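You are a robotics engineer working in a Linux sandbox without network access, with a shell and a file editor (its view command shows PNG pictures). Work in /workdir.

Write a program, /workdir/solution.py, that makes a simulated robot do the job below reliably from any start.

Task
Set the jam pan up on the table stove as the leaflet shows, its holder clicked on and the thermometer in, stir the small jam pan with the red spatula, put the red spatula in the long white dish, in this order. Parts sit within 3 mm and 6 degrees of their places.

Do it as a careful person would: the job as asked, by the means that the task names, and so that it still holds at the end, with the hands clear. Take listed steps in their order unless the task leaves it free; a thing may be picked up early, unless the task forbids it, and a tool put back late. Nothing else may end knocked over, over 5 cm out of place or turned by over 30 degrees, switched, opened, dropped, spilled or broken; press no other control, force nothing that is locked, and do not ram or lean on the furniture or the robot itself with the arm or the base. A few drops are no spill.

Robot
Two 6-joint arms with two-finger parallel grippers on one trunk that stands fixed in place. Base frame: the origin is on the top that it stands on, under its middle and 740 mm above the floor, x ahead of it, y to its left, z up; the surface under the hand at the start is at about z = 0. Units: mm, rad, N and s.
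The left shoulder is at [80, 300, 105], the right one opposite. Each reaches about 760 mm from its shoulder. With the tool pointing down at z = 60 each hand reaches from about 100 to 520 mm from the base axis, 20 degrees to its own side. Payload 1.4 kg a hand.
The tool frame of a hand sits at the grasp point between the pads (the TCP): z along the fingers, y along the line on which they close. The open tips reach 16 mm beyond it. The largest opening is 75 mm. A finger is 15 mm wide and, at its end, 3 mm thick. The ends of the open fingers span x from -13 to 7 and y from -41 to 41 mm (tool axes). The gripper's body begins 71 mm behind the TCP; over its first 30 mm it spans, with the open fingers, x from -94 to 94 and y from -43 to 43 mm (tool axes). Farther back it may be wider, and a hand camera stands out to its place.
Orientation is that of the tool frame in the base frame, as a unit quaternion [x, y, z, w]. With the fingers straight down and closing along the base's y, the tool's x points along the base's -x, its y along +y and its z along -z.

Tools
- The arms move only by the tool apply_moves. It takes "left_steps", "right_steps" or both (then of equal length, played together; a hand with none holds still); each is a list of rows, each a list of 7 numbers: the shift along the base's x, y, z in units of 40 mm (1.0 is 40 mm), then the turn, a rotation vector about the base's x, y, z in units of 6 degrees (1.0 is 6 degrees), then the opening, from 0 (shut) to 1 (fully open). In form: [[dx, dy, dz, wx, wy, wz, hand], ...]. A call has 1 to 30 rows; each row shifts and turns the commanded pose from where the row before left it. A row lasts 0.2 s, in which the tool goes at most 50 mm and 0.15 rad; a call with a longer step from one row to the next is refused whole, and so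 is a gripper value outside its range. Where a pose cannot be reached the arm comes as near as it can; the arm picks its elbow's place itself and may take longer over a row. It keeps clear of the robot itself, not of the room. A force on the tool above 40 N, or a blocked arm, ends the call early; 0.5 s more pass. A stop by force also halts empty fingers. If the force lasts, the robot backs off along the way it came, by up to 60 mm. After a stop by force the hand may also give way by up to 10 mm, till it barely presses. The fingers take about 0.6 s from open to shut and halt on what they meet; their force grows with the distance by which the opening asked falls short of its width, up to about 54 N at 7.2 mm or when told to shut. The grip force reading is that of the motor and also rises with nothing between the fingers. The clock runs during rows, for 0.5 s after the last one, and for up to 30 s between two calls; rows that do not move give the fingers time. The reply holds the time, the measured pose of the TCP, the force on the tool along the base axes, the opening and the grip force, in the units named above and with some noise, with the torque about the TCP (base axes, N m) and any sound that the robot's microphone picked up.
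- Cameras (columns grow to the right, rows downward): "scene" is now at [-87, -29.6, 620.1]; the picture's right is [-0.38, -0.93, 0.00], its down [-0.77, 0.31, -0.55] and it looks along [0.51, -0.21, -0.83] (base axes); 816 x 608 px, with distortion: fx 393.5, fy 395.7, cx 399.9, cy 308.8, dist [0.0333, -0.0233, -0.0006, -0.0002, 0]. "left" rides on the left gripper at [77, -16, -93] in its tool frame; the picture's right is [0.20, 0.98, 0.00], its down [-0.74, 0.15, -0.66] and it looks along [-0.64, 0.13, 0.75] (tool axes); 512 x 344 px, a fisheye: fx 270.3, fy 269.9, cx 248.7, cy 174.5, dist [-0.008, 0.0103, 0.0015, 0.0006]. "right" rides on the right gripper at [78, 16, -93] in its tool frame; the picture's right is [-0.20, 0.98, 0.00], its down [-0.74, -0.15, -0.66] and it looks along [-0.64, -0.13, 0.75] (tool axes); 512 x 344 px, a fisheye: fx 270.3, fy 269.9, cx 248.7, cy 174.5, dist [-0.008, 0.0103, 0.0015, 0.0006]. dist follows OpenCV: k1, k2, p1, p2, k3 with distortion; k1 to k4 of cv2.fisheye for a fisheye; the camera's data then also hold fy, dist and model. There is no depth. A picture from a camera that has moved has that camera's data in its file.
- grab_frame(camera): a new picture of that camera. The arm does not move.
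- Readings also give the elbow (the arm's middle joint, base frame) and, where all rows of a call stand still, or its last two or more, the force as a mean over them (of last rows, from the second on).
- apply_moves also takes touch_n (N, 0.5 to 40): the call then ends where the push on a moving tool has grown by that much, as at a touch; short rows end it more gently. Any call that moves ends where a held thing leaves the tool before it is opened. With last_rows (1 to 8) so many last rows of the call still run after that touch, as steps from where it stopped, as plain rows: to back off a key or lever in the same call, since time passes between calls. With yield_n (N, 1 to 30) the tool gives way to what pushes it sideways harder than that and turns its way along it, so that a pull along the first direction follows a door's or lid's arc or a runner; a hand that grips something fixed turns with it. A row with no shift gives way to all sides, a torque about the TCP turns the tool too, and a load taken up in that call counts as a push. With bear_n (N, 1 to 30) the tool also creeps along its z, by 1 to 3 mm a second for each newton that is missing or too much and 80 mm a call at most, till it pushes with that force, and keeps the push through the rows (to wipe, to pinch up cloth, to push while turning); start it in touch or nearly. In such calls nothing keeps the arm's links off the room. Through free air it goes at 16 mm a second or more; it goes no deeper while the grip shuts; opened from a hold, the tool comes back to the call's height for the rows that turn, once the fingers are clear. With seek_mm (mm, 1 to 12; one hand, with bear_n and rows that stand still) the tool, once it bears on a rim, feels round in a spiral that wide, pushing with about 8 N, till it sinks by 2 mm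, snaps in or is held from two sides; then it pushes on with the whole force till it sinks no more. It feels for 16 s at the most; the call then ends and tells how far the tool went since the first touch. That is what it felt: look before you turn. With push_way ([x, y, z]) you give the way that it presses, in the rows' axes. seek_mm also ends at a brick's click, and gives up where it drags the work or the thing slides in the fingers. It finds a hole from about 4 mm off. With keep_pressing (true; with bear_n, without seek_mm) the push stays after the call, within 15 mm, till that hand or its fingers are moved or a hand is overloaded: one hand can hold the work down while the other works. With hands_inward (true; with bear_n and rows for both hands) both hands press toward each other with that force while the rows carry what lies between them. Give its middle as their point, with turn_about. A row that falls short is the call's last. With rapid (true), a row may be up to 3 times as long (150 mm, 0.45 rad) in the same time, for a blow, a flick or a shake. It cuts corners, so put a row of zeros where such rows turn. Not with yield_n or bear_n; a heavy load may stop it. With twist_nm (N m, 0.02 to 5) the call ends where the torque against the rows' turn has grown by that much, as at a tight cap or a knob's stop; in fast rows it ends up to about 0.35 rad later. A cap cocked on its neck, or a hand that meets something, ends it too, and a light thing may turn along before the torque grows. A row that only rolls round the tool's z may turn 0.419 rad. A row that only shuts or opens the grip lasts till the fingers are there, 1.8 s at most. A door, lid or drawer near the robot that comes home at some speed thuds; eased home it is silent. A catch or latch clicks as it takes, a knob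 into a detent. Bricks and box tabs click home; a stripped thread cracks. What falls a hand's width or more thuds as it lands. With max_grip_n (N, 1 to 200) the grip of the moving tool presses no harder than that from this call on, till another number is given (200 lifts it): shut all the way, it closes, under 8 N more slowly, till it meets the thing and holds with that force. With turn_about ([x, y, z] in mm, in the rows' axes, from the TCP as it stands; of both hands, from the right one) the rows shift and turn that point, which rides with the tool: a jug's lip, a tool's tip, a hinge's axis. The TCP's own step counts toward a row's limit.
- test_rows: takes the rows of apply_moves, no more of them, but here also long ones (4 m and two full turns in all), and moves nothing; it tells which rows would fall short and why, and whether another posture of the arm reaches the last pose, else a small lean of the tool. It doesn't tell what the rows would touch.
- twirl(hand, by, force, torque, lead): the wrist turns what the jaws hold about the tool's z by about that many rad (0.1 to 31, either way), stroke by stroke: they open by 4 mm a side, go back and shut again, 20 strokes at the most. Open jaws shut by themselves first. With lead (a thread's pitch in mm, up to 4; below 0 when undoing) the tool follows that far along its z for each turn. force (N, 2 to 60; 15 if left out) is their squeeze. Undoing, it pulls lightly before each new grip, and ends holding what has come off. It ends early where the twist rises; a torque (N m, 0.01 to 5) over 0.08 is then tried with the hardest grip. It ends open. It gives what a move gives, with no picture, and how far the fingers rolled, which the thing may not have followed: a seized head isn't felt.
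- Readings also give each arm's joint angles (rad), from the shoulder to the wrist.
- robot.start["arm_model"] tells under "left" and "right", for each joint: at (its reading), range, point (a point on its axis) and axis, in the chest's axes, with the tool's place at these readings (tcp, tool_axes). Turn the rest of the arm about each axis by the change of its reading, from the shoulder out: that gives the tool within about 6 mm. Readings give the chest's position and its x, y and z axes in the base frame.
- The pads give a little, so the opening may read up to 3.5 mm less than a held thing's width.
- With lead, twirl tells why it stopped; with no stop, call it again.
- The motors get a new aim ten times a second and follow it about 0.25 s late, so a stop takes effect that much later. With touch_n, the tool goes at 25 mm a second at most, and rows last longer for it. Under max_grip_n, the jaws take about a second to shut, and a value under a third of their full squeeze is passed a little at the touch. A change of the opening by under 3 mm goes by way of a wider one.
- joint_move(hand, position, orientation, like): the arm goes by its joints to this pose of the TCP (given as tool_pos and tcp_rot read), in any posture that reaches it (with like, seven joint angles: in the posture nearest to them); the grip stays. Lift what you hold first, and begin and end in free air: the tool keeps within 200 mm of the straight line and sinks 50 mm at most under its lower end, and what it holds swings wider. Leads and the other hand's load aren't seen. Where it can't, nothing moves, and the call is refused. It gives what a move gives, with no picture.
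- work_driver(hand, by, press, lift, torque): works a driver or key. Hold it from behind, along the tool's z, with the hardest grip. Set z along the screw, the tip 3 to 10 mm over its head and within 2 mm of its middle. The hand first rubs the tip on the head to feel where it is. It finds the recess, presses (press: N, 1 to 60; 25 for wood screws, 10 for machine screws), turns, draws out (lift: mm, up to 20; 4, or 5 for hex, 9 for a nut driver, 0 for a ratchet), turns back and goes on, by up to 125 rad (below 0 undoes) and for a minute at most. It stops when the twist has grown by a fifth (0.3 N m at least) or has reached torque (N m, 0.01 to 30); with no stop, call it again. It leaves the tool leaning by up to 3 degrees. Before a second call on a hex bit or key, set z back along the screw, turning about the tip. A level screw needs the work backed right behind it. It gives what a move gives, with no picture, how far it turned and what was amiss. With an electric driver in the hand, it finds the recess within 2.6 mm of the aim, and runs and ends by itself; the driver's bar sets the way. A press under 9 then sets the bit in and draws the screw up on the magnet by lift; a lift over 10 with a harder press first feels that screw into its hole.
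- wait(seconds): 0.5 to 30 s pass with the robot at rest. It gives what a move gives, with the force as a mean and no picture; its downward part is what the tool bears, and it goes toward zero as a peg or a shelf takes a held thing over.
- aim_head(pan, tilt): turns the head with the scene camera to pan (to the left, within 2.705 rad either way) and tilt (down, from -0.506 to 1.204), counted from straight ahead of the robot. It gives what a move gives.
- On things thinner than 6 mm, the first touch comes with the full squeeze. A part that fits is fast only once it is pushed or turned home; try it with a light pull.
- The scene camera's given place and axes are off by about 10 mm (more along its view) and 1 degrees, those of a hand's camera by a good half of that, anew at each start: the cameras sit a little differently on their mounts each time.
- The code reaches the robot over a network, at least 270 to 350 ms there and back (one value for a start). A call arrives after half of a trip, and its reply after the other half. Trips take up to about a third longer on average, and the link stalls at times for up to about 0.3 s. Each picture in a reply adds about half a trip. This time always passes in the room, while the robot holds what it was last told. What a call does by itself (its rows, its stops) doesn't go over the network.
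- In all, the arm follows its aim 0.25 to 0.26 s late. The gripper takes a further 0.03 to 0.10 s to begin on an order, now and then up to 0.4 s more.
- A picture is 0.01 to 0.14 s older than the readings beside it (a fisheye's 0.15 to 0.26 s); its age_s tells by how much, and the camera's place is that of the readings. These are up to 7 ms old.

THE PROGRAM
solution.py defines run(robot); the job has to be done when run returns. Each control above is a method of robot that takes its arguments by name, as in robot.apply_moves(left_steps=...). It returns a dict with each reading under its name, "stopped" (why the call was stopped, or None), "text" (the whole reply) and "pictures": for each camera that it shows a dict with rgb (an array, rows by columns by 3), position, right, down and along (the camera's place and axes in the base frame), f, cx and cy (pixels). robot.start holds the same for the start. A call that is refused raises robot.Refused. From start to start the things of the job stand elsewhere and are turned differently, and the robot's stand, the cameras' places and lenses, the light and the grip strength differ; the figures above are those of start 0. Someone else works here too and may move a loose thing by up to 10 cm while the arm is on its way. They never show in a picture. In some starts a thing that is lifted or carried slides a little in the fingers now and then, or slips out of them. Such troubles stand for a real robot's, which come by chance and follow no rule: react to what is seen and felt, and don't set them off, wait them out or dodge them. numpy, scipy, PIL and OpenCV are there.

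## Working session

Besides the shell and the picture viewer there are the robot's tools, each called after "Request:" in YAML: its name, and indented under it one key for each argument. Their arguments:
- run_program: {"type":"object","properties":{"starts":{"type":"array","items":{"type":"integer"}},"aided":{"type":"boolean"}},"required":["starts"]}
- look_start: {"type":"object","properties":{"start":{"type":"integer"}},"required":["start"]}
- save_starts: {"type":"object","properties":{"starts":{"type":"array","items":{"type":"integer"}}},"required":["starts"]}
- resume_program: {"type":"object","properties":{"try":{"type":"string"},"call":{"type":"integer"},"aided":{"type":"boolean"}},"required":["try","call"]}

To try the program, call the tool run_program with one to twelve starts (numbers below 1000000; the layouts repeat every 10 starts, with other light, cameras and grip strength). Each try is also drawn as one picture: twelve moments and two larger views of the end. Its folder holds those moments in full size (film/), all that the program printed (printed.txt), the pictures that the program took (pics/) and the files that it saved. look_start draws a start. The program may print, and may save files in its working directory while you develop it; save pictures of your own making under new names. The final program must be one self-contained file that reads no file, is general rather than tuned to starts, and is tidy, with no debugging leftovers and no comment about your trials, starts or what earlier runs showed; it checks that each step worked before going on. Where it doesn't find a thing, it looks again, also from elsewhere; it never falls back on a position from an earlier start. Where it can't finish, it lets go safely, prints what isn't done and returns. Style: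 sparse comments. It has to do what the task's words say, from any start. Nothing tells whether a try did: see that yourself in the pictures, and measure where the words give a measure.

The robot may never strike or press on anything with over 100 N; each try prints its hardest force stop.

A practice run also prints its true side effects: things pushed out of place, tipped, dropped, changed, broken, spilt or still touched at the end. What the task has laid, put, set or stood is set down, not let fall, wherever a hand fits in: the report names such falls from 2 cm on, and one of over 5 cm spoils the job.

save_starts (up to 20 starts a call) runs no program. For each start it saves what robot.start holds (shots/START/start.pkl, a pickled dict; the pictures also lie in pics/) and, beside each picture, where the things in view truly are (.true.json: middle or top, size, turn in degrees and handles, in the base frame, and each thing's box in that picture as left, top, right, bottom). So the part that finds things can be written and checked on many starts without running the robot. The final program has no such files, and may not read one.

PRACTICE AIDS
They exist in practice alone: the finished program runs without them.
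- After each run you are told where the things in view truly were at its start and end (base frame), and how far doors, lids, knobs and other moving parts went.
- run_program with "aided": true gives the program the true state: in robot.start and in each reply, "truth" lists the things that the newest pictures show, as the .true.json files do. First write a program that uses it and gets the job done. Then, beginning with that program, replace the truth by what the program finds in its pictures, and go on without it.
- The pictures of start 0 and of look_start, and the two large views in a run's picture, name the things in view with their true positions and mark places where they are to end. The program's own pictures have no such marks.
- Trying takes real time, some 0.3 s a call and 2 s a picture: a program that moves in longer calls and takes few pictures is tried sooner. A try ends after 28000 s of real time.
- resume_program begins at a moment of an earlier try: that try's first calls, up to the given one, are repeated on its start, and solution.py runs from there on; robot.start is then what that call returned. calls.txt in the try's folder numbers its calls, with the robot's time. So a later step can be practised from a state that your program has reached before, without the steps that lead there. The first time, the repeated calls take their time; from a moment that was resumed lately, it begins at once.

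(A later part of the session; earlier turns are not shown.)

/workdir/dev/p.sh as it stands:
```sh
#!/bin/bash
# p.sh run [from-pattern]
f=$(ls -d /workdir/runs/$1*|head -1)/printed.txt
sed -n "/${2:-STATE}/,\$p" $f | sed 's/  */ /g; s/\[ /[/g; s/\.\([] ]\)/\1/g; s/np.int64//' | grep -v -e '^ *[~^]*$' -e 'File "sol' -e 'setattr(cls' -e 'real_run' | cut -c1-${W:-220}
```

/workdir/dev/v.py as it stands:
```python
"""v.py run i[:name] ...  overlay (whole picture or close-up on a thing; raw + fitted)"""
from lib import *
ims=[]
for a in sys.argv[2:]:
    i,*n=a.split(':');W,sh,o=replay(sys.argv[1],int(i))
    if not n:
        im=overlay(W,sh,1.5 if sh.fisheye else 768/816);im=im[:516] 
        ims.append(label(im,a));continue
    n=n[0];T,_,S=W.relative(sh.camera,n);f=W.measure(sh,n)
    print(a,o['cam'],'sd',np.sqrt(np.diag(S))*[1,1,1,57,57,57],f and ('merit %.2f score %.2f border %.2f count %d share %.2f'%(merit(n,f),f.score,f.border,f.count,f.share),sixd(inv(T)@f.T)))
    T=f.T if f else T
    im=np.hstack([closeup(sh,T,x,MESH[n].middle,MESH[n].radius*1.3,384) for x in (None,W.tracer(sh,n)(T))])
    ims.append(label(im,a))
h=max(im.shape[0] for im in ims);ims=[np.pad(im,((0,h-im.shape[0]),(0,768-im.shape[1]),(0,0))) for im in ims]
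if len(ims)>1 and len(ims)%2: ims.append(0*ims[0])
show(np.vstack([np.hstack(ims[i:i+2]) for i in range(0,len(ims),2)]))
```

View /workdir/runs/011_start1/film.png

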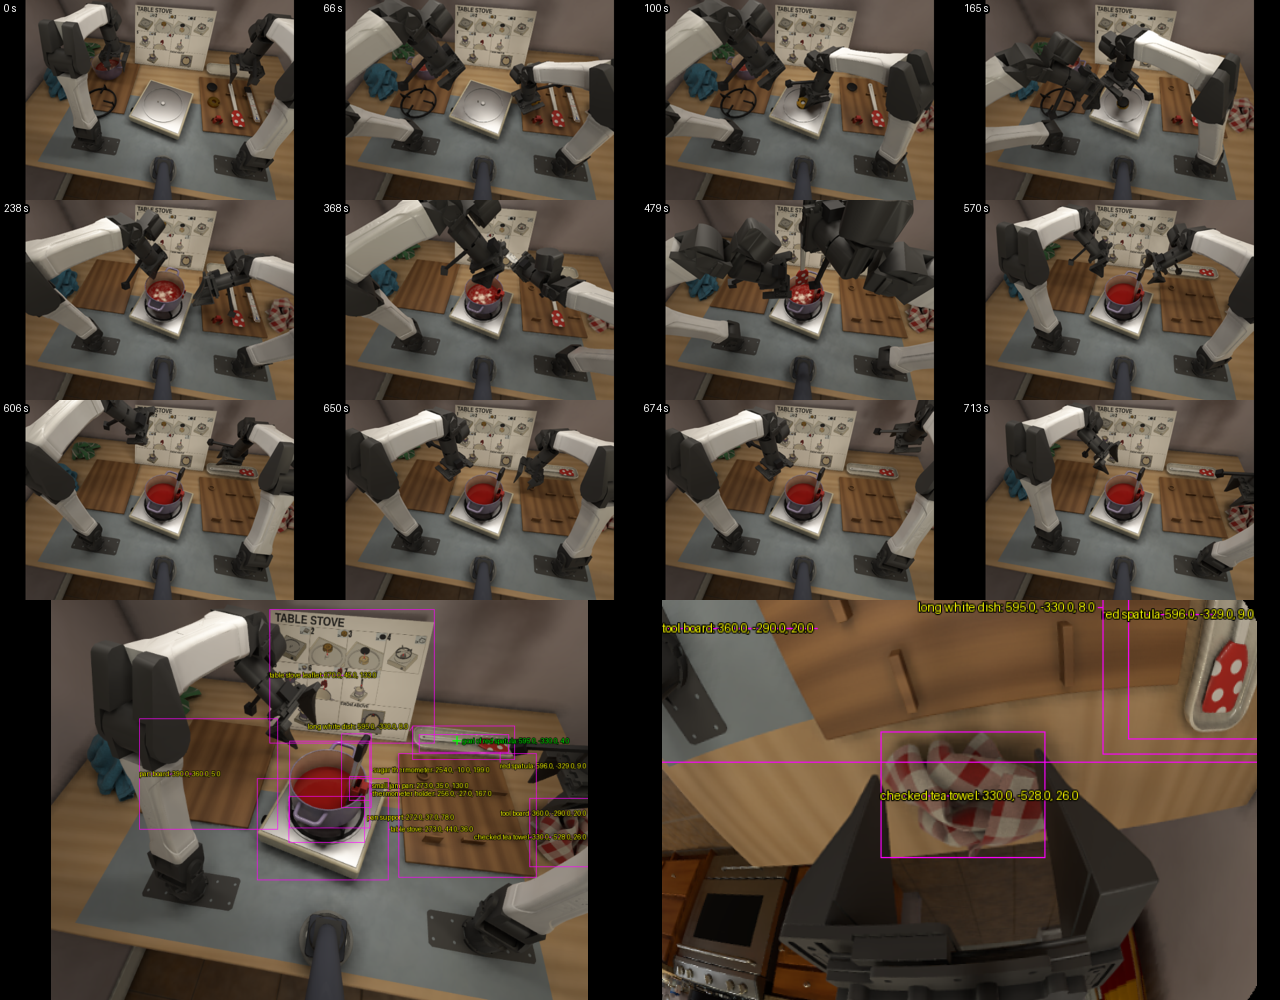

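```bash
cd /workdir && bash dev/p.sh 011_start1 | grep -E 'SEAT|STATE|steer|TROUBLE|TEXT|PLAN|END' | head -40; bash dev/p.sh 011_start1 'STATE thermo' | sed 's/dq \[[^]]*\]//' 
```

```text
17 25 STATE crown cpu 46
17 25 PLAN crown ('take', 'right', (56)) 3.8
21 63 steer 2 calls [-1.4 -1.4 -1.3 0.7 -0.2 0.3]
29 72 steer 8 calls [0.5 -0 0.5 -0 0 -0.1]
32 77 PLAN crown ('finish', 'right', (0)) 1.7
41 94 steer 6 calls [0.3 0.2 -0.6 -0.2 0 0 ]
47 104 SEAT crown [1 -0.9 4.5 -0.5 0.5 -0 ]
47 104 STATE lid cpu 50
47 104 PLAN lid ('take', 'right', (7)) 2.5
57 118 steer 8 calls [-0.2 3.2 0.1 -0.1 0.3 0.1]
65 127 steer 8 calls [-0.5 1.5 -0.3 0 -0 0.5]
68 132 PLAN lid ('finish', 'right', (15)) 0.9
83 156 steer 12 calls [-0.1 -0 1.8 -0.3 0.3 0.3]
89 165 SEAT lid [-6.4 -2.9 6 0.7 1.7 0.5]
89 165 STATE support cpu 55
89 165 PLAN support ('take', 'left', (14)) 1.8
93 172 steer 2 calls [2 1.6 0.9 -0.3 -0.1 -0.2]
101 181 steer 8 calls [-0.7 -0.7 -0.4 -0 -0.1 -0.2]
104 186 PLAN support ('finish', 'left', (2)) 0.6
109 196 steer 2 calls [0 -0.5 -1.1 -0 -0.5 -0 ]
115 205 SEAT support [-2 -1.4 1.2 0.1 -0 -0.5]
115 205 STATE pan cpu 57
115 205 PLAN pan ('take', 'left', (27)) 1.5
119 213 steer 2 calls [0.1 -0.3 0.3 0.1 0.5 0 ]
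121 216 steer 2 calls [-0.1 -0.5 0.6 -0.1 -0.2 0.3]
124 221 PLAN pan ('finish', 'left', (0)) 0.4
145 253 steer 15 calls [0.9 0.1 0 -0 0.1 -0.1]
153 263 SEAT pan [2.6 -0.6 1 0.3 -0.1 -0.7]
153 263 STATE holder cpu 63
153 263 PLAN holder ('take', 'right', (3)) 14.5
158 274 steer 2 calls [0.1 1 0.1 -0 -0.1 -0.5]
160 277 steer 2 calls [-0.1 -0.1 -0.8 -0.1 -0 0.1]
163 282 PLAN holder ('rest', 'right', (87)) 13.5
167 288 steer 2 calls [-0.9 -1.1 0.2 0.3 -0.6 -0.2]
173 297 PLAN holder ('take', 'left', (6)) 3.4
178 309 steer 2 calls [0.6 -0.1 1.4 -0.5 0.1 0.1]
184 317 steer 6 calls [0.7 -0.8 -0.7 -0.3 0.2 -0.1]
187 322 PLAN holder ('finish', 'left', (0)) 2.0
191 329 steer 2 calls [-0.1 0.7 -0.3 -0.4 -0.1 -0.4]
195 337 TEXT None heard: snap
200 343 STATE thermometer cpu 67
200 343 PLAN thermometer ('take', 'right', (16)) 10.4
201 349 go l 5 [238 24 267] off [-0.1 0.4 0.1]  F [-1.2, 0.0, -1.9] op 55.4
202 352 go r 10 [286 -400 69] off [-0.8 1.1 -0.7]  F [-0.1, 0.2, -1.2] op 50.5
203 352 see#90 right therm 0.92/1.00 d3.7
204 355 go r 4 [308 -400 50] off [1.1 -0.5 0.6]  F [-1.4, 0.2, -0.3] op 50.5
205 355 see#91 right therm 0.82/1.00 d1.3
205 355 steer 2 calls [1.3 -0.4 -0.3 -0.2 0.2 -0.4]
206 358 go r 4 [325 -397 31] off [0.8 0.9 -0.4]  F [-1.2, -0.3, -0.2] op 50.5
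207 358 see#92 right therm 0.61/1.00 d1.2
207 358 steer 2 calls [0.2 -0.5 -0.9 0.3 -0.3 -0.2]
208 361 grip right (0, 25) 27.5 25.9
209 363 go r 5 [326 -398 62] off [2.1 -1 1.1]  F [0.3, -0.5, -1.5] op 27.5
210 363 see#93 right therm 0.60/0.84 d3.4
210 363 PLAN thermometer ('pass', 'right', (132)) 7.5
211 368 go r 12 [398 -119 180] off [-1.8 -1.8 -3.8]  F [0.3, -0.9, -1.2] op 27.5
212 373 go l 19 [442 -7 261] off [3.4 0.1 1.5]  F [1.1, -0.1, 0.4] op 50.5
213 373 see#94 left therm 1.32/0.41 d6.0
214 376 go l 4 [448 -17 233] off [-0.3 1.3 -0.5]  F [2.0, -0.4, 1.2] op 50.5
215 376 see#95 left therm 1.25/0.44 d1.8
216 378 go l 1 [448 -18 233] off [-0.5 -0.4 -1.8]  F [-2.8, 1.3, -3.2] op 50.5
217 378 see#96 left therm 1.30/0.44 d0.5
217 378 steer 4 calls [-0.9 -2.3 -1.3 0.1 -0.3 0.1]
218 381 go l 3 [459 -27 213] off [-0.8 0.7 -1.7]  F [0.3, 0.1, -0.3] op 50.5
219 381 see#97 left therm 1.21/0.46 d0.7
220 383 go l 1 [459 -27 213] off [-0.5 0.3 -1.8]  F [-0.7, 0.3, -0.7] op 50.5
221 383 see#98 left therm 1.25/0.45 d0.7
222 385 go l 1 [460 -27 217] off [-0.2 -0.2 2.2]  F [-2.4, 2.0, -1.5] op 50.5
223 385 see#99 left therm 1.28/0.46 d0.3
223 385 steer 6 calls [-0.6 0.4 1.4 -0.2 0 0.1]
224 387 grip left (0, 25) 29.7 25.7
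225 389 grip right (47.5,) 47.5 0.1
226 391 go r 5 [361 -138 203] off [1.5 -0.4 5.7]  F [0.0, 0.4, 0.1] op 47.5
227 391 see#100 left therm 1.25/0.37 d14.7
227 391 PLAN thermometer ('finish', 'left', (0)) 0.9
228 395 go r 8 [203 -83 390] off [-1.3 -2.1 4 ]  F [-0.6, 0.0, -0.9] op 47.5
229 401 go l 20 [259 -12 383] off [3 -1.1 -4.1]  F [-2.0, -0.5, -3.8] op 29.7
230 404 go r 6 [218 -87 217] off [-0.3 2 -0.5]  F [0.3, 0.2, 0.7] op 74.5
231 404 see#101 left therm 0.80/0.36 d3.1 holde -- stove -- pan --
232 404 see#102 right therm -- holde 1.00/0.83 d2.0 stove 0.70/0.26 d2.0 pan 0.77/0.82 d2.2
233 407 go l 3 [255 -12 374] off [0.1 -0.1 0.1]  F [1.5, -1.1, 0.9] op 29.7
234 407 see#103 left therm 0.86/0.36 d0.8 holde -- stove -- pan --
235 407 see#104 right therm 0.69/0.42 d1.2 holde 1.04/0.84 d0.4 stove 0.73/0.25 d0.5 pan 0.80/0.82 d0.6
236 410 go l 1 [253 -10 376] off [-2.3 2 2.6]  F [-0.3, 1.0, -2.4] op 29.7
237 410 see#105 left therm 0.84/0.36 d0.3 holde -- stove -- pan --
238 410 see#106 right therm 0.58/0.44 d0.4 holde 1.09/0.84 d0.4 stove 0.75/0.25 d0.3 pan 0.80/0.82 d0.3
239 413 go l 1 [258 -13 369] off [2.8 -1.4 -5.2]  F [-2.4, 0.3, -4.5] op 29.7
240 413 see#107 left therm 0.80/0.36 d0.3 holde -- stove -- pan --
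241 413 see#108 right therm 0.53/0.39 d1.0 holde 1.10/0.84 d0.3 stove 0.73/0.25 d0.2 pan 0.77/0.78 d0.3
242 416 go l 1 [255 -12 375] off [-0.6 -0.3 0.7]  F [-2.2, 0.2, -3.2] op 29.7
243 416 see#109 left therm 0.80/0.35 d0.2 holde -- stove -- pan --
244 416 see#110 right therm 0.63/0.43 d1.2 holde 1.10/0.84 d0.2 stove 0.76/0.25 d0.2 pan 0.78/0.82 d0.2
245 419 go l 1 [255 -12 374] off [-0.1 -0.4 -0.6]  F [2.8, 0.1, 1.1] op 29.7
246 419 see#111 left therm 0.85/0.35 d0.1 holde -- stove -- pan --
247 419 see#112 right therm 0.70/0.43 d0.4 holde 1.03/0.85 d0.2 stove 0.73/0.25 d0.1 pan 0.78/0.82 d0.2
248 422 go l 1 [254 -9 378] off [-1.8 2.3 3.3]  F [-1.4, 0.7, -0.4] op 29.7
249 422 see#113 left therm 0.83/0.35 d0.1 holde -- stove -- pan --
250 422 see#114 right therm -- holde 1.12/0.84 d0.2 stove 0.70/0.25 d0.2 pan 0.78/0.83 d0.2
251 426 go l 1 [254 -11 377] off [-1 0.8 1.8]  F [0.6, 0.1, -0.2] op 29.7
252 426 see#115 left therm 0.81/0.35 d0.0 holde -- stove -- pan --
253 426 see#116 right therm 0.55/0.43 d0.6 holde 1.13/0.84 d0.1 stove 0.76/0.25 d0.1 pan 0.83/0.82 d0.2
253 426 steer 21 calls [2.4 1 1 0.1 0.1 -0.1]
254 431 go l 14 [254 -11 284] off [-1.5 0.8 -0.1]  F [1.4, 0.3, 0.7] op 29.7
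255 431 see#117 left therm 0.70/0.36 d0.1 holde -- stove -- pan --
256 431 see#118 right therm 0.46/0.46 d3.7 holde 1.08/0.79 d0.3 stove 0.70/0.25 d0.5 pan 0.80/0.77 d0.7
257 434 go l 1 [252 -10 283] off [-0.5 0.3 -0.8]  F [0.6, 0.9, -0.1] op 29.7
258 436 grip left (49.7,) 49.7 0.1
259 438 go l 7 [266 30 299] off [2.5 -0.9 0.4]  F [-0.6, -0.2, -1.1] op 49.7
260 438 see#119 left therm 1.07/0.42 d3.8 holde -- stove -- pan --
261 438 see#120 right therm -- holde 1.03/0.78 d0.1 stove 0.73/0.25 d0.3 pan 0.75/0.78 d0.5
261 438 SEAT thermometer [7.6 -4.9 -2.9 -1.7 -0.6 -0.1]
261 438 STATE stir cpu 77
261 438 PLAN spatula ('take', 'right', (68)) 6.4
262 444 go l 8 [386 90 230] off [0.2 -1.4 4.3]  F [0.3, -0.4, 0.1] op 49.7
263 449 go r 17 [451 -305 91] off [-2.5 -0.3 1.5]  F [-3.6, 0.0, -2.0] op 40.5
264 449 see#121 right spatu 1.30/0.33 d1.9
265 451 go r 4 [449 -305 61] off [0.3 0.5 1.7]  F [1.6, 0.1, 0.1] op 40.5
266 451 see#122 right spatu 1.30/0.35 d0.4
266 451 steer 2 calls [0.8 -0.3 1.9 -0.1 0.2 -0.1]
267 454 go r 4 [447 -305 31] off [-1.6 0.7 -3.7]  F [-3.5, 0.2, -1.1] op 40.5
268 454 see#123 right spatu 1.27/0.38 d0.3
269 456 go r 1 [447 -306 30] off [-0.8 0.2 -4.6]  F [1.5, -0.8, 0.2] op 40.5
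270 456 see#124 right spatu 1.30/0.37 d0.3
271 458 go r 1 [446 -306 35] off [-1.8 0.1 -0.3]  F [0.4, 1.0, -0.6] op 40.5
272 458 see#125 right spatu 1.28/0.37 d0.1
273 460 go r 1 [449 -306 34] off [0.5 -0 -0.7]  F [1.1, 0.8, -0.2] op 40.5
274 460 see#126 right spatu 1.28/0.37 d0.1
274 460 steer 8 calls [0.9 -0 -0.6 0 0.1 0 ]
275 462 grip right (0, 200) 19.4 52.8
276 465 go r 5 [450 -306 66] off [1.6 -0.1 1.3]  F [-1.9, 0.4, -0.2] op 19.4
277 465 see#127 right spatu --
278 465 see#128 scene spatu 1.01/0.94 d1.8
278 465 PLAN spatula ('finish', 'right', (9)) 3.5
279 470 go l 9 [200 127 433] off [0.3 1.6 1.7]  F [-0.6, -0.1, 0.0] op 49.7
280 475 go r 18 [263 37 421] off [0.6 -1.6 -1.3]  F [-0.9, 0.0, 0.8] op 19.4
281 478 go l 7 [218 118 257] off [-0.7 -2 -1.2]  F [-0.4, -0.4, 0.0] op 74.8
282 478 see#129 left spatu 0.50/0.55 d2.0 pan 1.05/0.81 d3.3 stove --
283 478 see#130 scene spatu 0.61/0.43 d4.6 pan 0.89/0.60 d1.9 stove 1.00/0.62 d1.9
284 482 go r 3 [266 37 402] off [0.7 0.7 -0.2]  F [0.7, 2.4, 1.0] op 19.4
285 482 see#131 left spatu 0.51/0.60 d0.5 pan 1.04/0.82 d0.3 stove --
286 482 see#132 scene spatu 0.62/0.39 d0.5 pan 0.92/0.65 d1.0 stove 1.15/0.62 d1.2
286 482 steer 3 calls [0.2 -0.8 -0 0.7 0.2 0.1]
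287 486 go r 7 [265 37 333] off [-0.8 1.1 0.8]  F [0.5, 0.0, 0.6] op 19.4
288 492 go r 24 [286 4 329] off [-0.3 0 -2.3]  F [-1.1, -1.9, -2.3] op 19.4
289 499 go r 24 [249 58 335] off [1.5 -3.5 3 ]  F [-0.2, -0.5, 0.1] op 19.4
290 505 go r 24 [295 12 329] off [-1.1 -0.3 -2.9]  F [0.9, -1.2, -0.9] op 19.4
291 511 go r 24 [236 53 333] off [-0.4 -0.7 1.7]  F [-0.2, 2.1, 0.1] op 19.4
292 514 go r 4 [266 38 335] off [-0.6 1.2 3.5]  F [-0.1, 0.9, 0.3] op 19.4
293 516 go r 8 [265 35 422] off [-0.8 -0.9 -0 ]  F [-0.7, -1.1, -3.5] op 19.4
293 516 SEAT crown [0.2 0.4 2.2 -0.6 0.4 -0.3]
293 516 SEAT lid [-6.4 -2.9 6.1 0.8 1.7 0.5]
293 516 SEAT support [-2 -1.4 1.1 0.2 -0 -0.4]
293 516 SEAT pan [0.6 -0 1.4 0.1 0.3 -1.2]
293 516 SEAT holder [0.9 -1.4 0.5 1.2 -0.1 -0.2]
293 516 SEAT thermometer [7.1 -6.1 -2.7 -1.7 -0.3 0.2]
293 516 STATE lay cpu 81
293 516 PLAN spatula ('finish', 'right', (43)) 2.8
294 523 go r 20 [587 -232 71] off [0.8 0.6 2.9]  F [-3.2, -0.8, -1.3] op 19.4
295 523 see#133 right spatu 0.76/0.30 d7.1 dish 1.59/0.34 d2.3
296 525 go r 3 [589 -230 51] off [1.6 2.1 -1.1]  F [1.4, 0.6, -0.6] op 19.4
297 525 see#134 right spatu 0.45/0.31 d1.8 dish 1.57/0.34 d0.8
297 525 steer 2 calls [2.1 0.8 -1.4 -0.1 -0.1 -0.5]
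298 528 go r 4 [586 -232 36] off [-0.9 -0.2 1.4]  F [4.8, 1.2, 1.6] op 19.4
299 528 see#135 right spatu 0.50/0.30 d0.8 dish 1.34/0.34 d1.4
300 530 go r 1 [587 -232 37] off [1.1 0.2 0.3]  F [0.3, 0.1, 0.7] op 19.4
301 532 grip right (39.4,) 39.4 0.1
302 534 go r 5 [571 -235 73] off [0.3 0.1 -6.2]  F [3.8, 1.5, 1.1] op 39.4
303 534 see#136 right spatu -- dish 1.52/0.39 d0.5
304 534 see#137 scene spatu -- dish 0.93/0.57 d0.1
305 534 see#138 left spatu -- dish --
305 534 TROUBLE the spatula is not where it was
309 541 go l 1 [215 122 257] off [-0.2 0.4 -0.4]  F [0.1, 1.2, -2.1] op 74.8
310 543 go r 6 [597 -313 163] off [-3.7 -1.6 -0.7]  F [-2.6, -0.5, -1.9] op 75.1
314 554 go l 17 [428 -208 187] off [-9.8 -6.8 0.9]  F [-0.6, -0.5, 0.7] op 74.8
315 556 go r 4 [555 -363 195] off [1.6 -1 1.6]  F [-1.4, 0.1, -1.2] op 75.1
319 566 go l 14 [392 154 139] off [5.7 2 -5.4]  F [3.4, -0.5, 1.1] op 74.8
320 570 go r 11 [393 -66 140] off [1.4 -0.8 -1.3]  F [1.3, 0.8, 0.4] op 75.1
324 582 go l 9 [358 444 129] off [1.5 -1.1 -0 ]  F [1.0, -0.1, -0.4] op 74.8
325 584 go r 8 [373 -268 167] off [0.2 0.5 1.1]  F [0.3, 0.3, 0.3] op 75.1
328 584 TROUBLE the spatula is nowhere to be seen
328 584 PLAN spatula ('take', 'right', (88)) 4.0
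329 598 go l 11 [450 153 276] off [-1.7 0.7 -3.2]  F [-1.9, -0.3, -1.0] op 74.8
330 604 go r 24 [569 -233 92] off [1.3 0.3 4.3]  F [-1.9, -0.7, -0.8] op 40.0
331 604 see#154 right spatu --
332 604 see#155 scene spatu --
333 604 see#156 left spatu --
333 604 TROUBLE the spatula is not where it was
337 612 go l 7 [585 49 197] off [-1.5 -0.1 -1.2]  F [-1.3, -0.6, -1.8] op 74.8
338 614 go r 5 [587 -325 116] off [0.2 1.5 0.8]  F [1.1, -0.7, 0.4] op 75.1
342 622 go l 5 [560 -40 238] off [-1.9 0.4 0 ]  F [-2.4, 0.8, -2.1] op 74.8
343 624 go r 3 [599 -347 114] off [-2.3 0.2 -3.8]  F [-1.1, -0.4, -1.4] op 75.1
347 632 go l 10 [361 195 148] off [-0.3 2.6 -0.1]  F [-1.7, 0.1, -0.7] op 74.8
348 636 go r 8 [380 -364 121] off [3.9 -0.6 1.5]  F [0.0, 0.2, 0.6] op 75.1
352 646 go l 1 [361 195 148] off [0.1 -0 0.1]  F [0.0, 0.5, -0.4] op 74.8
353 650 go r 11 [393 -144 87] off [0.5 0.7 0.7]  F [0.0, 0.6, -0.1] op 75.1
356 650 TROUBLE the spatula is nowhere to be seen
356 650 PLAN spatula ('take', 'right', (88)) 4.0
357 664 go r 13 [567 -233 85] off [-1.5 0.1 -2.6]  F [0.2, -0.5, 0.0] op 40.0
358 664 see#172 right spatu --
359 664 see#173 scene spatu --
360 664 see#174 left spatu --
360 664 TROUBLE the spatula is not where it was
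364 671 go l 1 [361 195 149] off [-0 -0 -0.1]  F [-1.2, 0.5, -1.6] op 74.8
365 673 go r 6 [590 -352 191] off [-1.1 0 -2.8]  F [-0.7, -0.1, -1.4] op 75.1
369 682 go l 11 [434 -100 223] off [0.6 -4.2 1.1]  F [1.4, -2.2, 1.1] op 74.8
370 685 go r 5 [620 -322 163] off [-1.3 1.5 -0.3]  F [-1.8, 0.8, -1.6] op 75.1
374 694 go l 10 [408 114 150] off [1.9 -0 -1.3]  F [-0.1, -1.3, 0.5] op 74.8
375 697 go r 8 [385 -239 171] off [0.5 -1.9 -0.6]  F [1.2, 0.7, 0.2] op 75.1
379 708 go l 1 [407 114 151] off [-0 -0 -0.6]  F [-0.3, 0.7, 0.1] op 74.8
380 711 go r 7 [319 -401 139] off [0.6 0.4 -0.5]  F [0.0, -0.4, 0.9] op 75.1
Traceback (most recent call last):
<run_path>.Trouble: the spatula is nowhere to be seen
383 711 END cpu 161
```

```bash
cd /workdir && bash dev/p.sh 011_start4 | grep -E 'SEAT|STATE|TROUBLE|TEXT|PLAN|END' | head -22; bash dev/p.sh 011_start4 'STATE thermo' | sed 's/dq \[[^]]*\]//; s/F \[[^]]*\]//' | grep -v 'SEAT' | head -120
```

```text
17 26 STATE crown cpu 54
17 26 PLAN crown ('take', 'right', (1)) 3.7
26 72 PLAN crown ('finish', 'right', (0)) 1.8
36 88 SEAT crown [0.9 -0.6 0.2 -0.2 -0.2 -0.4]
36 88 STATE lid cpu 56
36 88 PLAN lid ('take', 'right', (34)) 2.2
51 110 PLAN lid ('finish', 'right', (8)) 0.8
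61 126 SEAT lid [-2.2 0.3 1.1 0.4 -1 -0.4]
61 126 STATE support cpu 59
61 126 PLAN support ('take', 'right', (22)) 1.7
71 145 PLAN support ('finish', 'right', (0)) 0.6
86 169 SEAT support [-1.5 -0.8 1 0.1 -0.1 0.3]
86 169 STATE pan cpu 62
86 169 PLAN pan ('take', 'right', (27)) 2.6
96 187 PLAN pan ('finish', 'right', (0)) 0.8
121 224 SEAT pan [-0.4 -1.5 -0.9 -0.5 -1 -0.8]
121 224 STATE holder cpu 67
121 224 PLAN holder ('take', 'right', (5)) 2.3
130 240 PLAN holder ('finish', 'right', (0)) 1.2
144 263 TEXT None heard: snap
149 269 SEAT holder [0.1 0 -0.5 1.4 -0.3 -0.3]
149 269 STATE thermometer cpu 69
149 269 STATE thermometer cpu 69
149 269 PLAN thermometer ('take', 'right', (14)) 10.0
150 276 go r 14 [340 -683 81] off [-1.2 -3.1 2.9]   op 50.4
151 276 see#67 right therm 1.05/1.00 d5.1
152 279 go r 4 [355 -680 55] off [1.5 -1.4 2 ]   op 50.4
153 279 see#68 right therm 1.10/1.00 d1.6
154 281 go r 1 [353 -678 51] off [-0.2 0.5 -1.2]   op 50.4
155 281 see#69 right therm 1.10/1.00 d0.8
155 281 steer 4 calls [-0.9 -0.3 -0.4 -0 -0.3 0.1]
156 284 go r 3 [366 -679 32] off [-0.1 -0.8 0.6]   op 50.4
157 284 see#70 right therm 1.00/1.00 d0.8
157 284 steer 2 calls [0.4 0 0.7 0.3 -0.3 0.3]
158 287 grip right (0, 25) 27.6 26.3
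159 289 go r 5 [364 -677 56] off [-1.3 1.3 -5.7]   op 27.3
160 289 see#71 right therm 0.82/0.86 d1.6
160 289 PLAN thermometer ('pass', 'right', (185)) 7.7
161 295 go r 19 [319 -106 365] off [-2.4 -0.4 1.2]   op 27.3
162 300 go l 15 [325 -39 397] off [-0.5 -0 1.6]   op 29.7
163 300 see#72 left therm 0.89/0.61 d3.5
164 302 go l 4 [338 -66 392] off [0.3 1.2 -4.4]   op 29.7
165 302 see#73 left therm 0.88/0.64 d1.0
166 305 go l 1 [337 -67 397] off [-0.1 0.2 0.3]   op 29.7
167 305 see#74 left therm 0.88/0.63 d0.8
167 305 steer 4 calls [0.1 0.3 -0.5 -0.2 0.2 -0.2]
168 308 go l 3 [349 -90 393] off [-0.2 -0.5 -3.4]   op 29.7
169 308 see#75 left therm 0.73/0.57 d1.2
170 310 go l 1 [349 -90 399] off [-0.2 -0.1 2.4]   op 29.7
171 310 see#76 left therm 0.76/0.57 d0.8
172 312 go l 1 [350 -89 395] off [1 0.9 -2.1]   op 29.7
173 312 see#77 left therm 0.70/0.56 d3.2
174 314 go l 1 [347 -90 401] off [-0.2 0.3 2.5]   op 29.7
175 314 see#78 left therm 0.67/0.55 d3.6
176 317 go l 1 [349 -90 398] off [0.2 0.1 1.2]   op 29.7
177 317 see#79 left therm 0.70/0.55 d3.2
178 319 go l 1 [347 -90 399] off [0.4 0.2 0.5]   op 29.7
179 319 see#80 left therm 0.79/0.59 d6.3
180 322 go l 3 [350 -89 395] off [-0 -0.6 -1.1]   op 29.7
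181 322 see#81 left therm 0.73/0.58 d0.7
181 322 steer 14 calls [-1.3 -1.2 -0.9 -0.2 0.1 -0 ]
182 324 grip left (0, 25) 7.3 41.1
183 326 grip right (47.6,) 47.6 0.0
184 328 go r 5 [279 -125 381] off [-0.3 0.6 5.1]   op 47.6
185 328 see#82 left therm 0.83/0.46 d1.2
185 328 PLAN thermometer ('finish', 'left', (0)) 0.9
186 333 go r 11 [288 -263 348] off [-0.7 -0.2 0.7]   op 47.6
187 336 go l 9 [473 -218 311] off [1.3 0.7 -5.1]   op 7.0
188 340 go r 11 [419 -269 220] off [0.5 -2.2 -2.3]   op 74.9
189 340 see#83 left therm 0.61/0.46 d0.1 holde -- stove -- pan --
190 340 see#84 right therm 0.63/0.44 d4.7 holde 0.88/1.00 d2.9 stove -- pan 0.95/0.61 d2.0
191 343 go l 2 [470 -221 303] off [-1.9 -0.1 -0.6]   op 7.0
192 343 see#85 left therm 0.59/0.45 d0.4 holde -- stove -- pan --
193 343 see#86 right therm 0.63/0.47 d0.7 holde 0.92/0.96 d0.3 stove -- pan 0.94/0.61 d0.2
194 346 go l 1 [473 -220 306] off [1.4 0.8 1.9]   op 7.0
195 346 see#87 left therm 0.62/0.45 d0.1 holde -- stove -- pan --
196 346 see#88 right therm 0.60/0.47 d1.0 holde 0.93/1.00 d0.2 stove -- pan 0.95/0.60 d0.2
197 350 go l 1 [470 -222 301] off [-0.9 -1.3 -3.5]   op 7.0
198 350 see#89 left therm 0.61/0.45 d0.0 holde -- stove -- pan --
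199 350 see#90 right therm 0.65/0.49 d1.2 holde 0.99/0.92 d0.1 stove -- pan 0.93/0.61 d0.1
200 353 go l 1 [472 -221 301] off [0.5 0.2 -3.7]   op 7.0
201 353 see#91 left therm 0.63/0.45 d0.1 holde -- stove -- pan --
202 353 see#92 right therm 0.63/0.49 d0.9 holde 0.94/0.92 d0.1 stove -- pan 0.95/0.60 d0.1
203 356 go l 1 [471 -222 301] off [-0.6 -1.4 -3 ]   op 7.0
204 356 see#93 left therm 0.60/0.45 d0.1 holde -- stove -- pan --
205 356 see#94 right therm 0.66/0.49 d0.8 holde 0.93/0.91 d0.1 stove -- pan 0.91/0.60 d0.1
206 359 go l 1 [472 -221 302] off [0.2 -0.4 -2.5]   op 7.0
207 359 see#95 left therm 0.59/0.45 d0.0 holde -- stove -- pan --
208 359 see#96 right therm 0.63/0.49 d0.2 holde 0.93/0.92 d0.1 stove -- pan 0.91/0.61 d0.1
208 359 steer 18 calls [-2.2 -0.9 -0.5 0.1 -0.1 0.1]
209 365 go l 11 [464 -222 292] off [-7.1 -0.6 78.1]   op 7.0
210 365 see#97 left therm 1.12/0.41 d13.3 holde -- stove -- pan --
211 365 see#98 right therm 0.55/0.51 d13.0 holde 1.14/0.73 d0.2 stove -- pan 0.92/0.60 d0.2
212 368 go l 1 [464 -222 295] off [-0.5 0.1 2.2]   op 7.0
213 370 grip left (27.0,) 26.9 0.0
214 372 go l 6 [456 -178 291] off [-1.5 0.5 3.7]   op 26.9
215 372 see#99 left therm 0.57/0.67 d10.4 holde -- stove -- pan --
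216 372 see#100 right therm -- holde 0.97/0.83 d0.1 stove -- pan 0.91/0.60 d0.1
216 372 STATE stir cpu 80
216 372 PLAN spatula ('take', 'right', (70)) 11.1
217 380 TEXT stopped in row 15 (left hand): the arm was blocked (hand on something outside); the commanded pose is now the measured one stops so far: 1 | stopped in row 15 (left hand): the arm was blocked (hand on someth
217 380 TROUBLE the left arm stopped: stopped in row 15 (left hand): the arm was blocked (hand on something outside); the commanded pose is now the measured one
217 380 PLAN spatula ('take', 'right', (70)) 11.1
218 386 TEXT None stops so far: 1
218 386 go r 11 [475 -593 84] off [-1.3 -0.9 -1.9]   op 39.9
219 386 see#101 right spatu 1.26/0.31 d2.6
220 389 TEXT None stops so far: 1
220 389 go r 4 [483 -592 57] off [-1.5 -0.6 -1.3]   op 39.9
221 389 see#102 right spatu 1.21/0.33 d1.5
221 389 steer 2 calls [-0.9 -0.4 -0.4 0 -0.2 0.1]
222 392 TEXT None stops so far: 1
222 392 go r 3 [490 -593 31] off [-0.6 -0 -3 ]   op 39.9
223 392 see#103 right spatu 1.15/0.35 d1.0
224 394 TEXT None stops so far: 1
224 394 go r 1 [490 -593 30] off [-0.2 0.2 -3.6]   op 39.9
225 394 see#104 right spatu 1.19/0.35 d0.4
226 396 TEXT None stops so far: 1
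226 396 go r 1 [490 -592 30] off [0.1 0.3 -3.5]   op 39.9
227 396 see#105 right spatu 1.18/0.35 d0.3
228 398 TEXT None stops so far: 1
228 398 go r 1 [490 -592 33] off [-0.1 0.1 -0.6]   op 39.9
229 398 see#106 right spatu 1.23/0.34 d0.4
229 398 steer 8 calls [-0 0.5 0 -0.2 0.1 0.1]
230 400 TEXT None stops so far: 1
230 400 grip right (0, 200) 19.2 53.2
231 403 TEXT None stops so far: 1
231 403 go r 5 [490 -593 68] off [-0.5 -0.2 3.6]   op 19.2
232 403 see#107 right spatu --
233 403 see#108 scene spatu --
234 403 see#109 left spatu --
234 403 TROUBLE the spatula is not where it was
235 403 see#110 right spatu --
236 403 see#111 scene spatu --
236 403 PLAN spatula ('finish', 'right', (1)) 7.6
237 409 TEXT None stops so far: 1
237 409 go l 8 [389 -103 309] off [-6.9 -6 -6.1]   op 26.9
238 414 TEXT None stops so far: 1
238 414 go r 17 [398 -238 423] off [-5.2 -0.2 4.4]   op 19.2
239 418 TEXT None stops so far: 1
239 418 go l 9 [374 -146 224] off [4.8 -3.9 1.8]   op 74.5
240 418 see#112 left spatu 0.51/0.62 d13.5 pan 0.63/0.78 d14.0 stove --
241 418 see#113 scene spatu 0.54/0.91 d15.5 pan 0.86/0.79 d27.1 stove 1.03/0.65 d0.2
```

View /workdir/runs/011_start4/film.png

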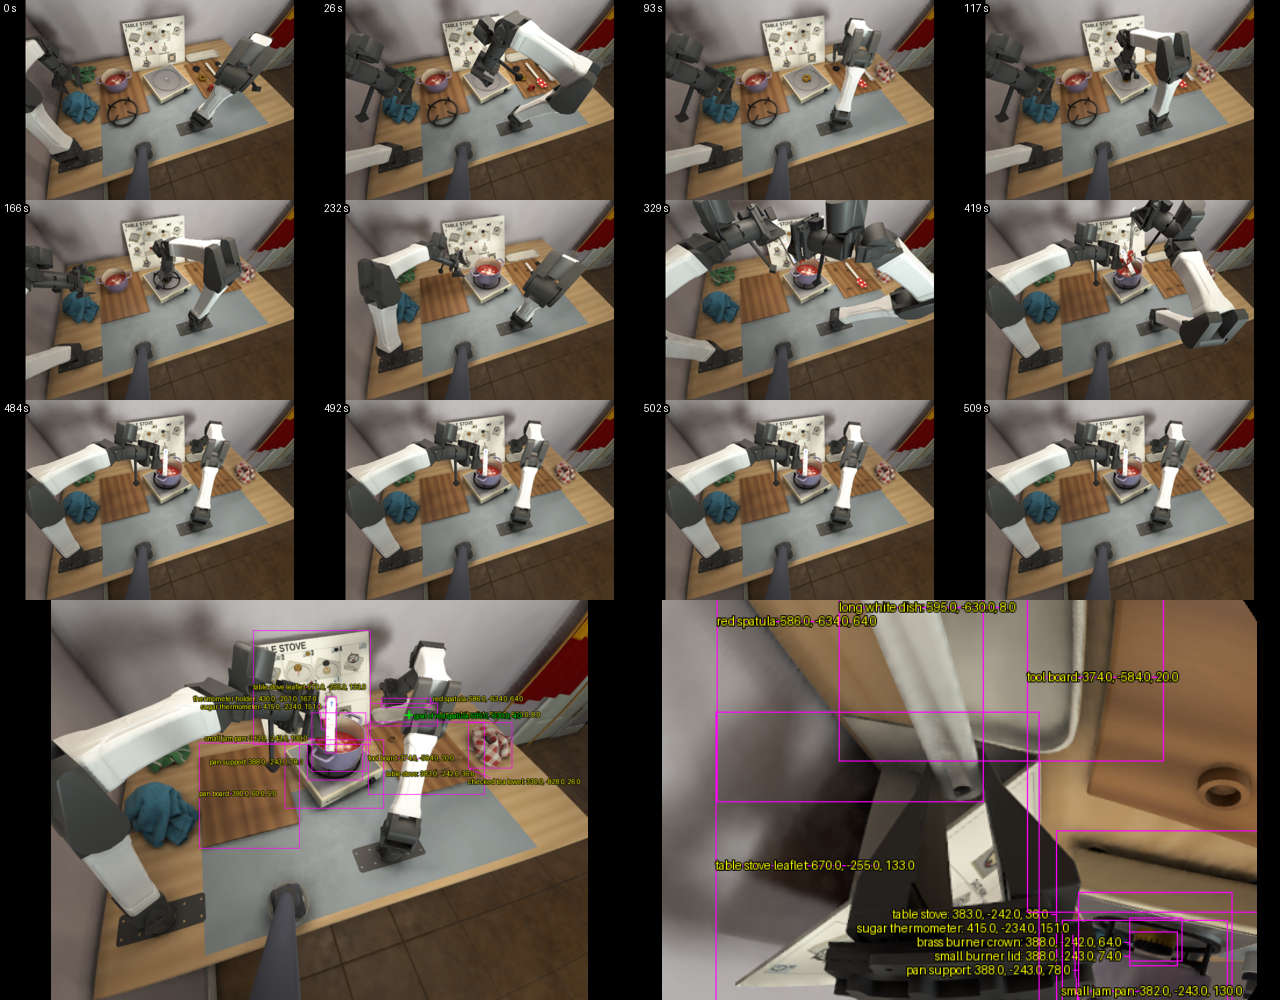

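```bash
cd /workdir/dev && python v.py 011_start4 95 96 98 81 && cp ../tmp/a.png ../tmp/b.png && python v.py 011_start1 115 116 118 120
```

```text
(no output)
```

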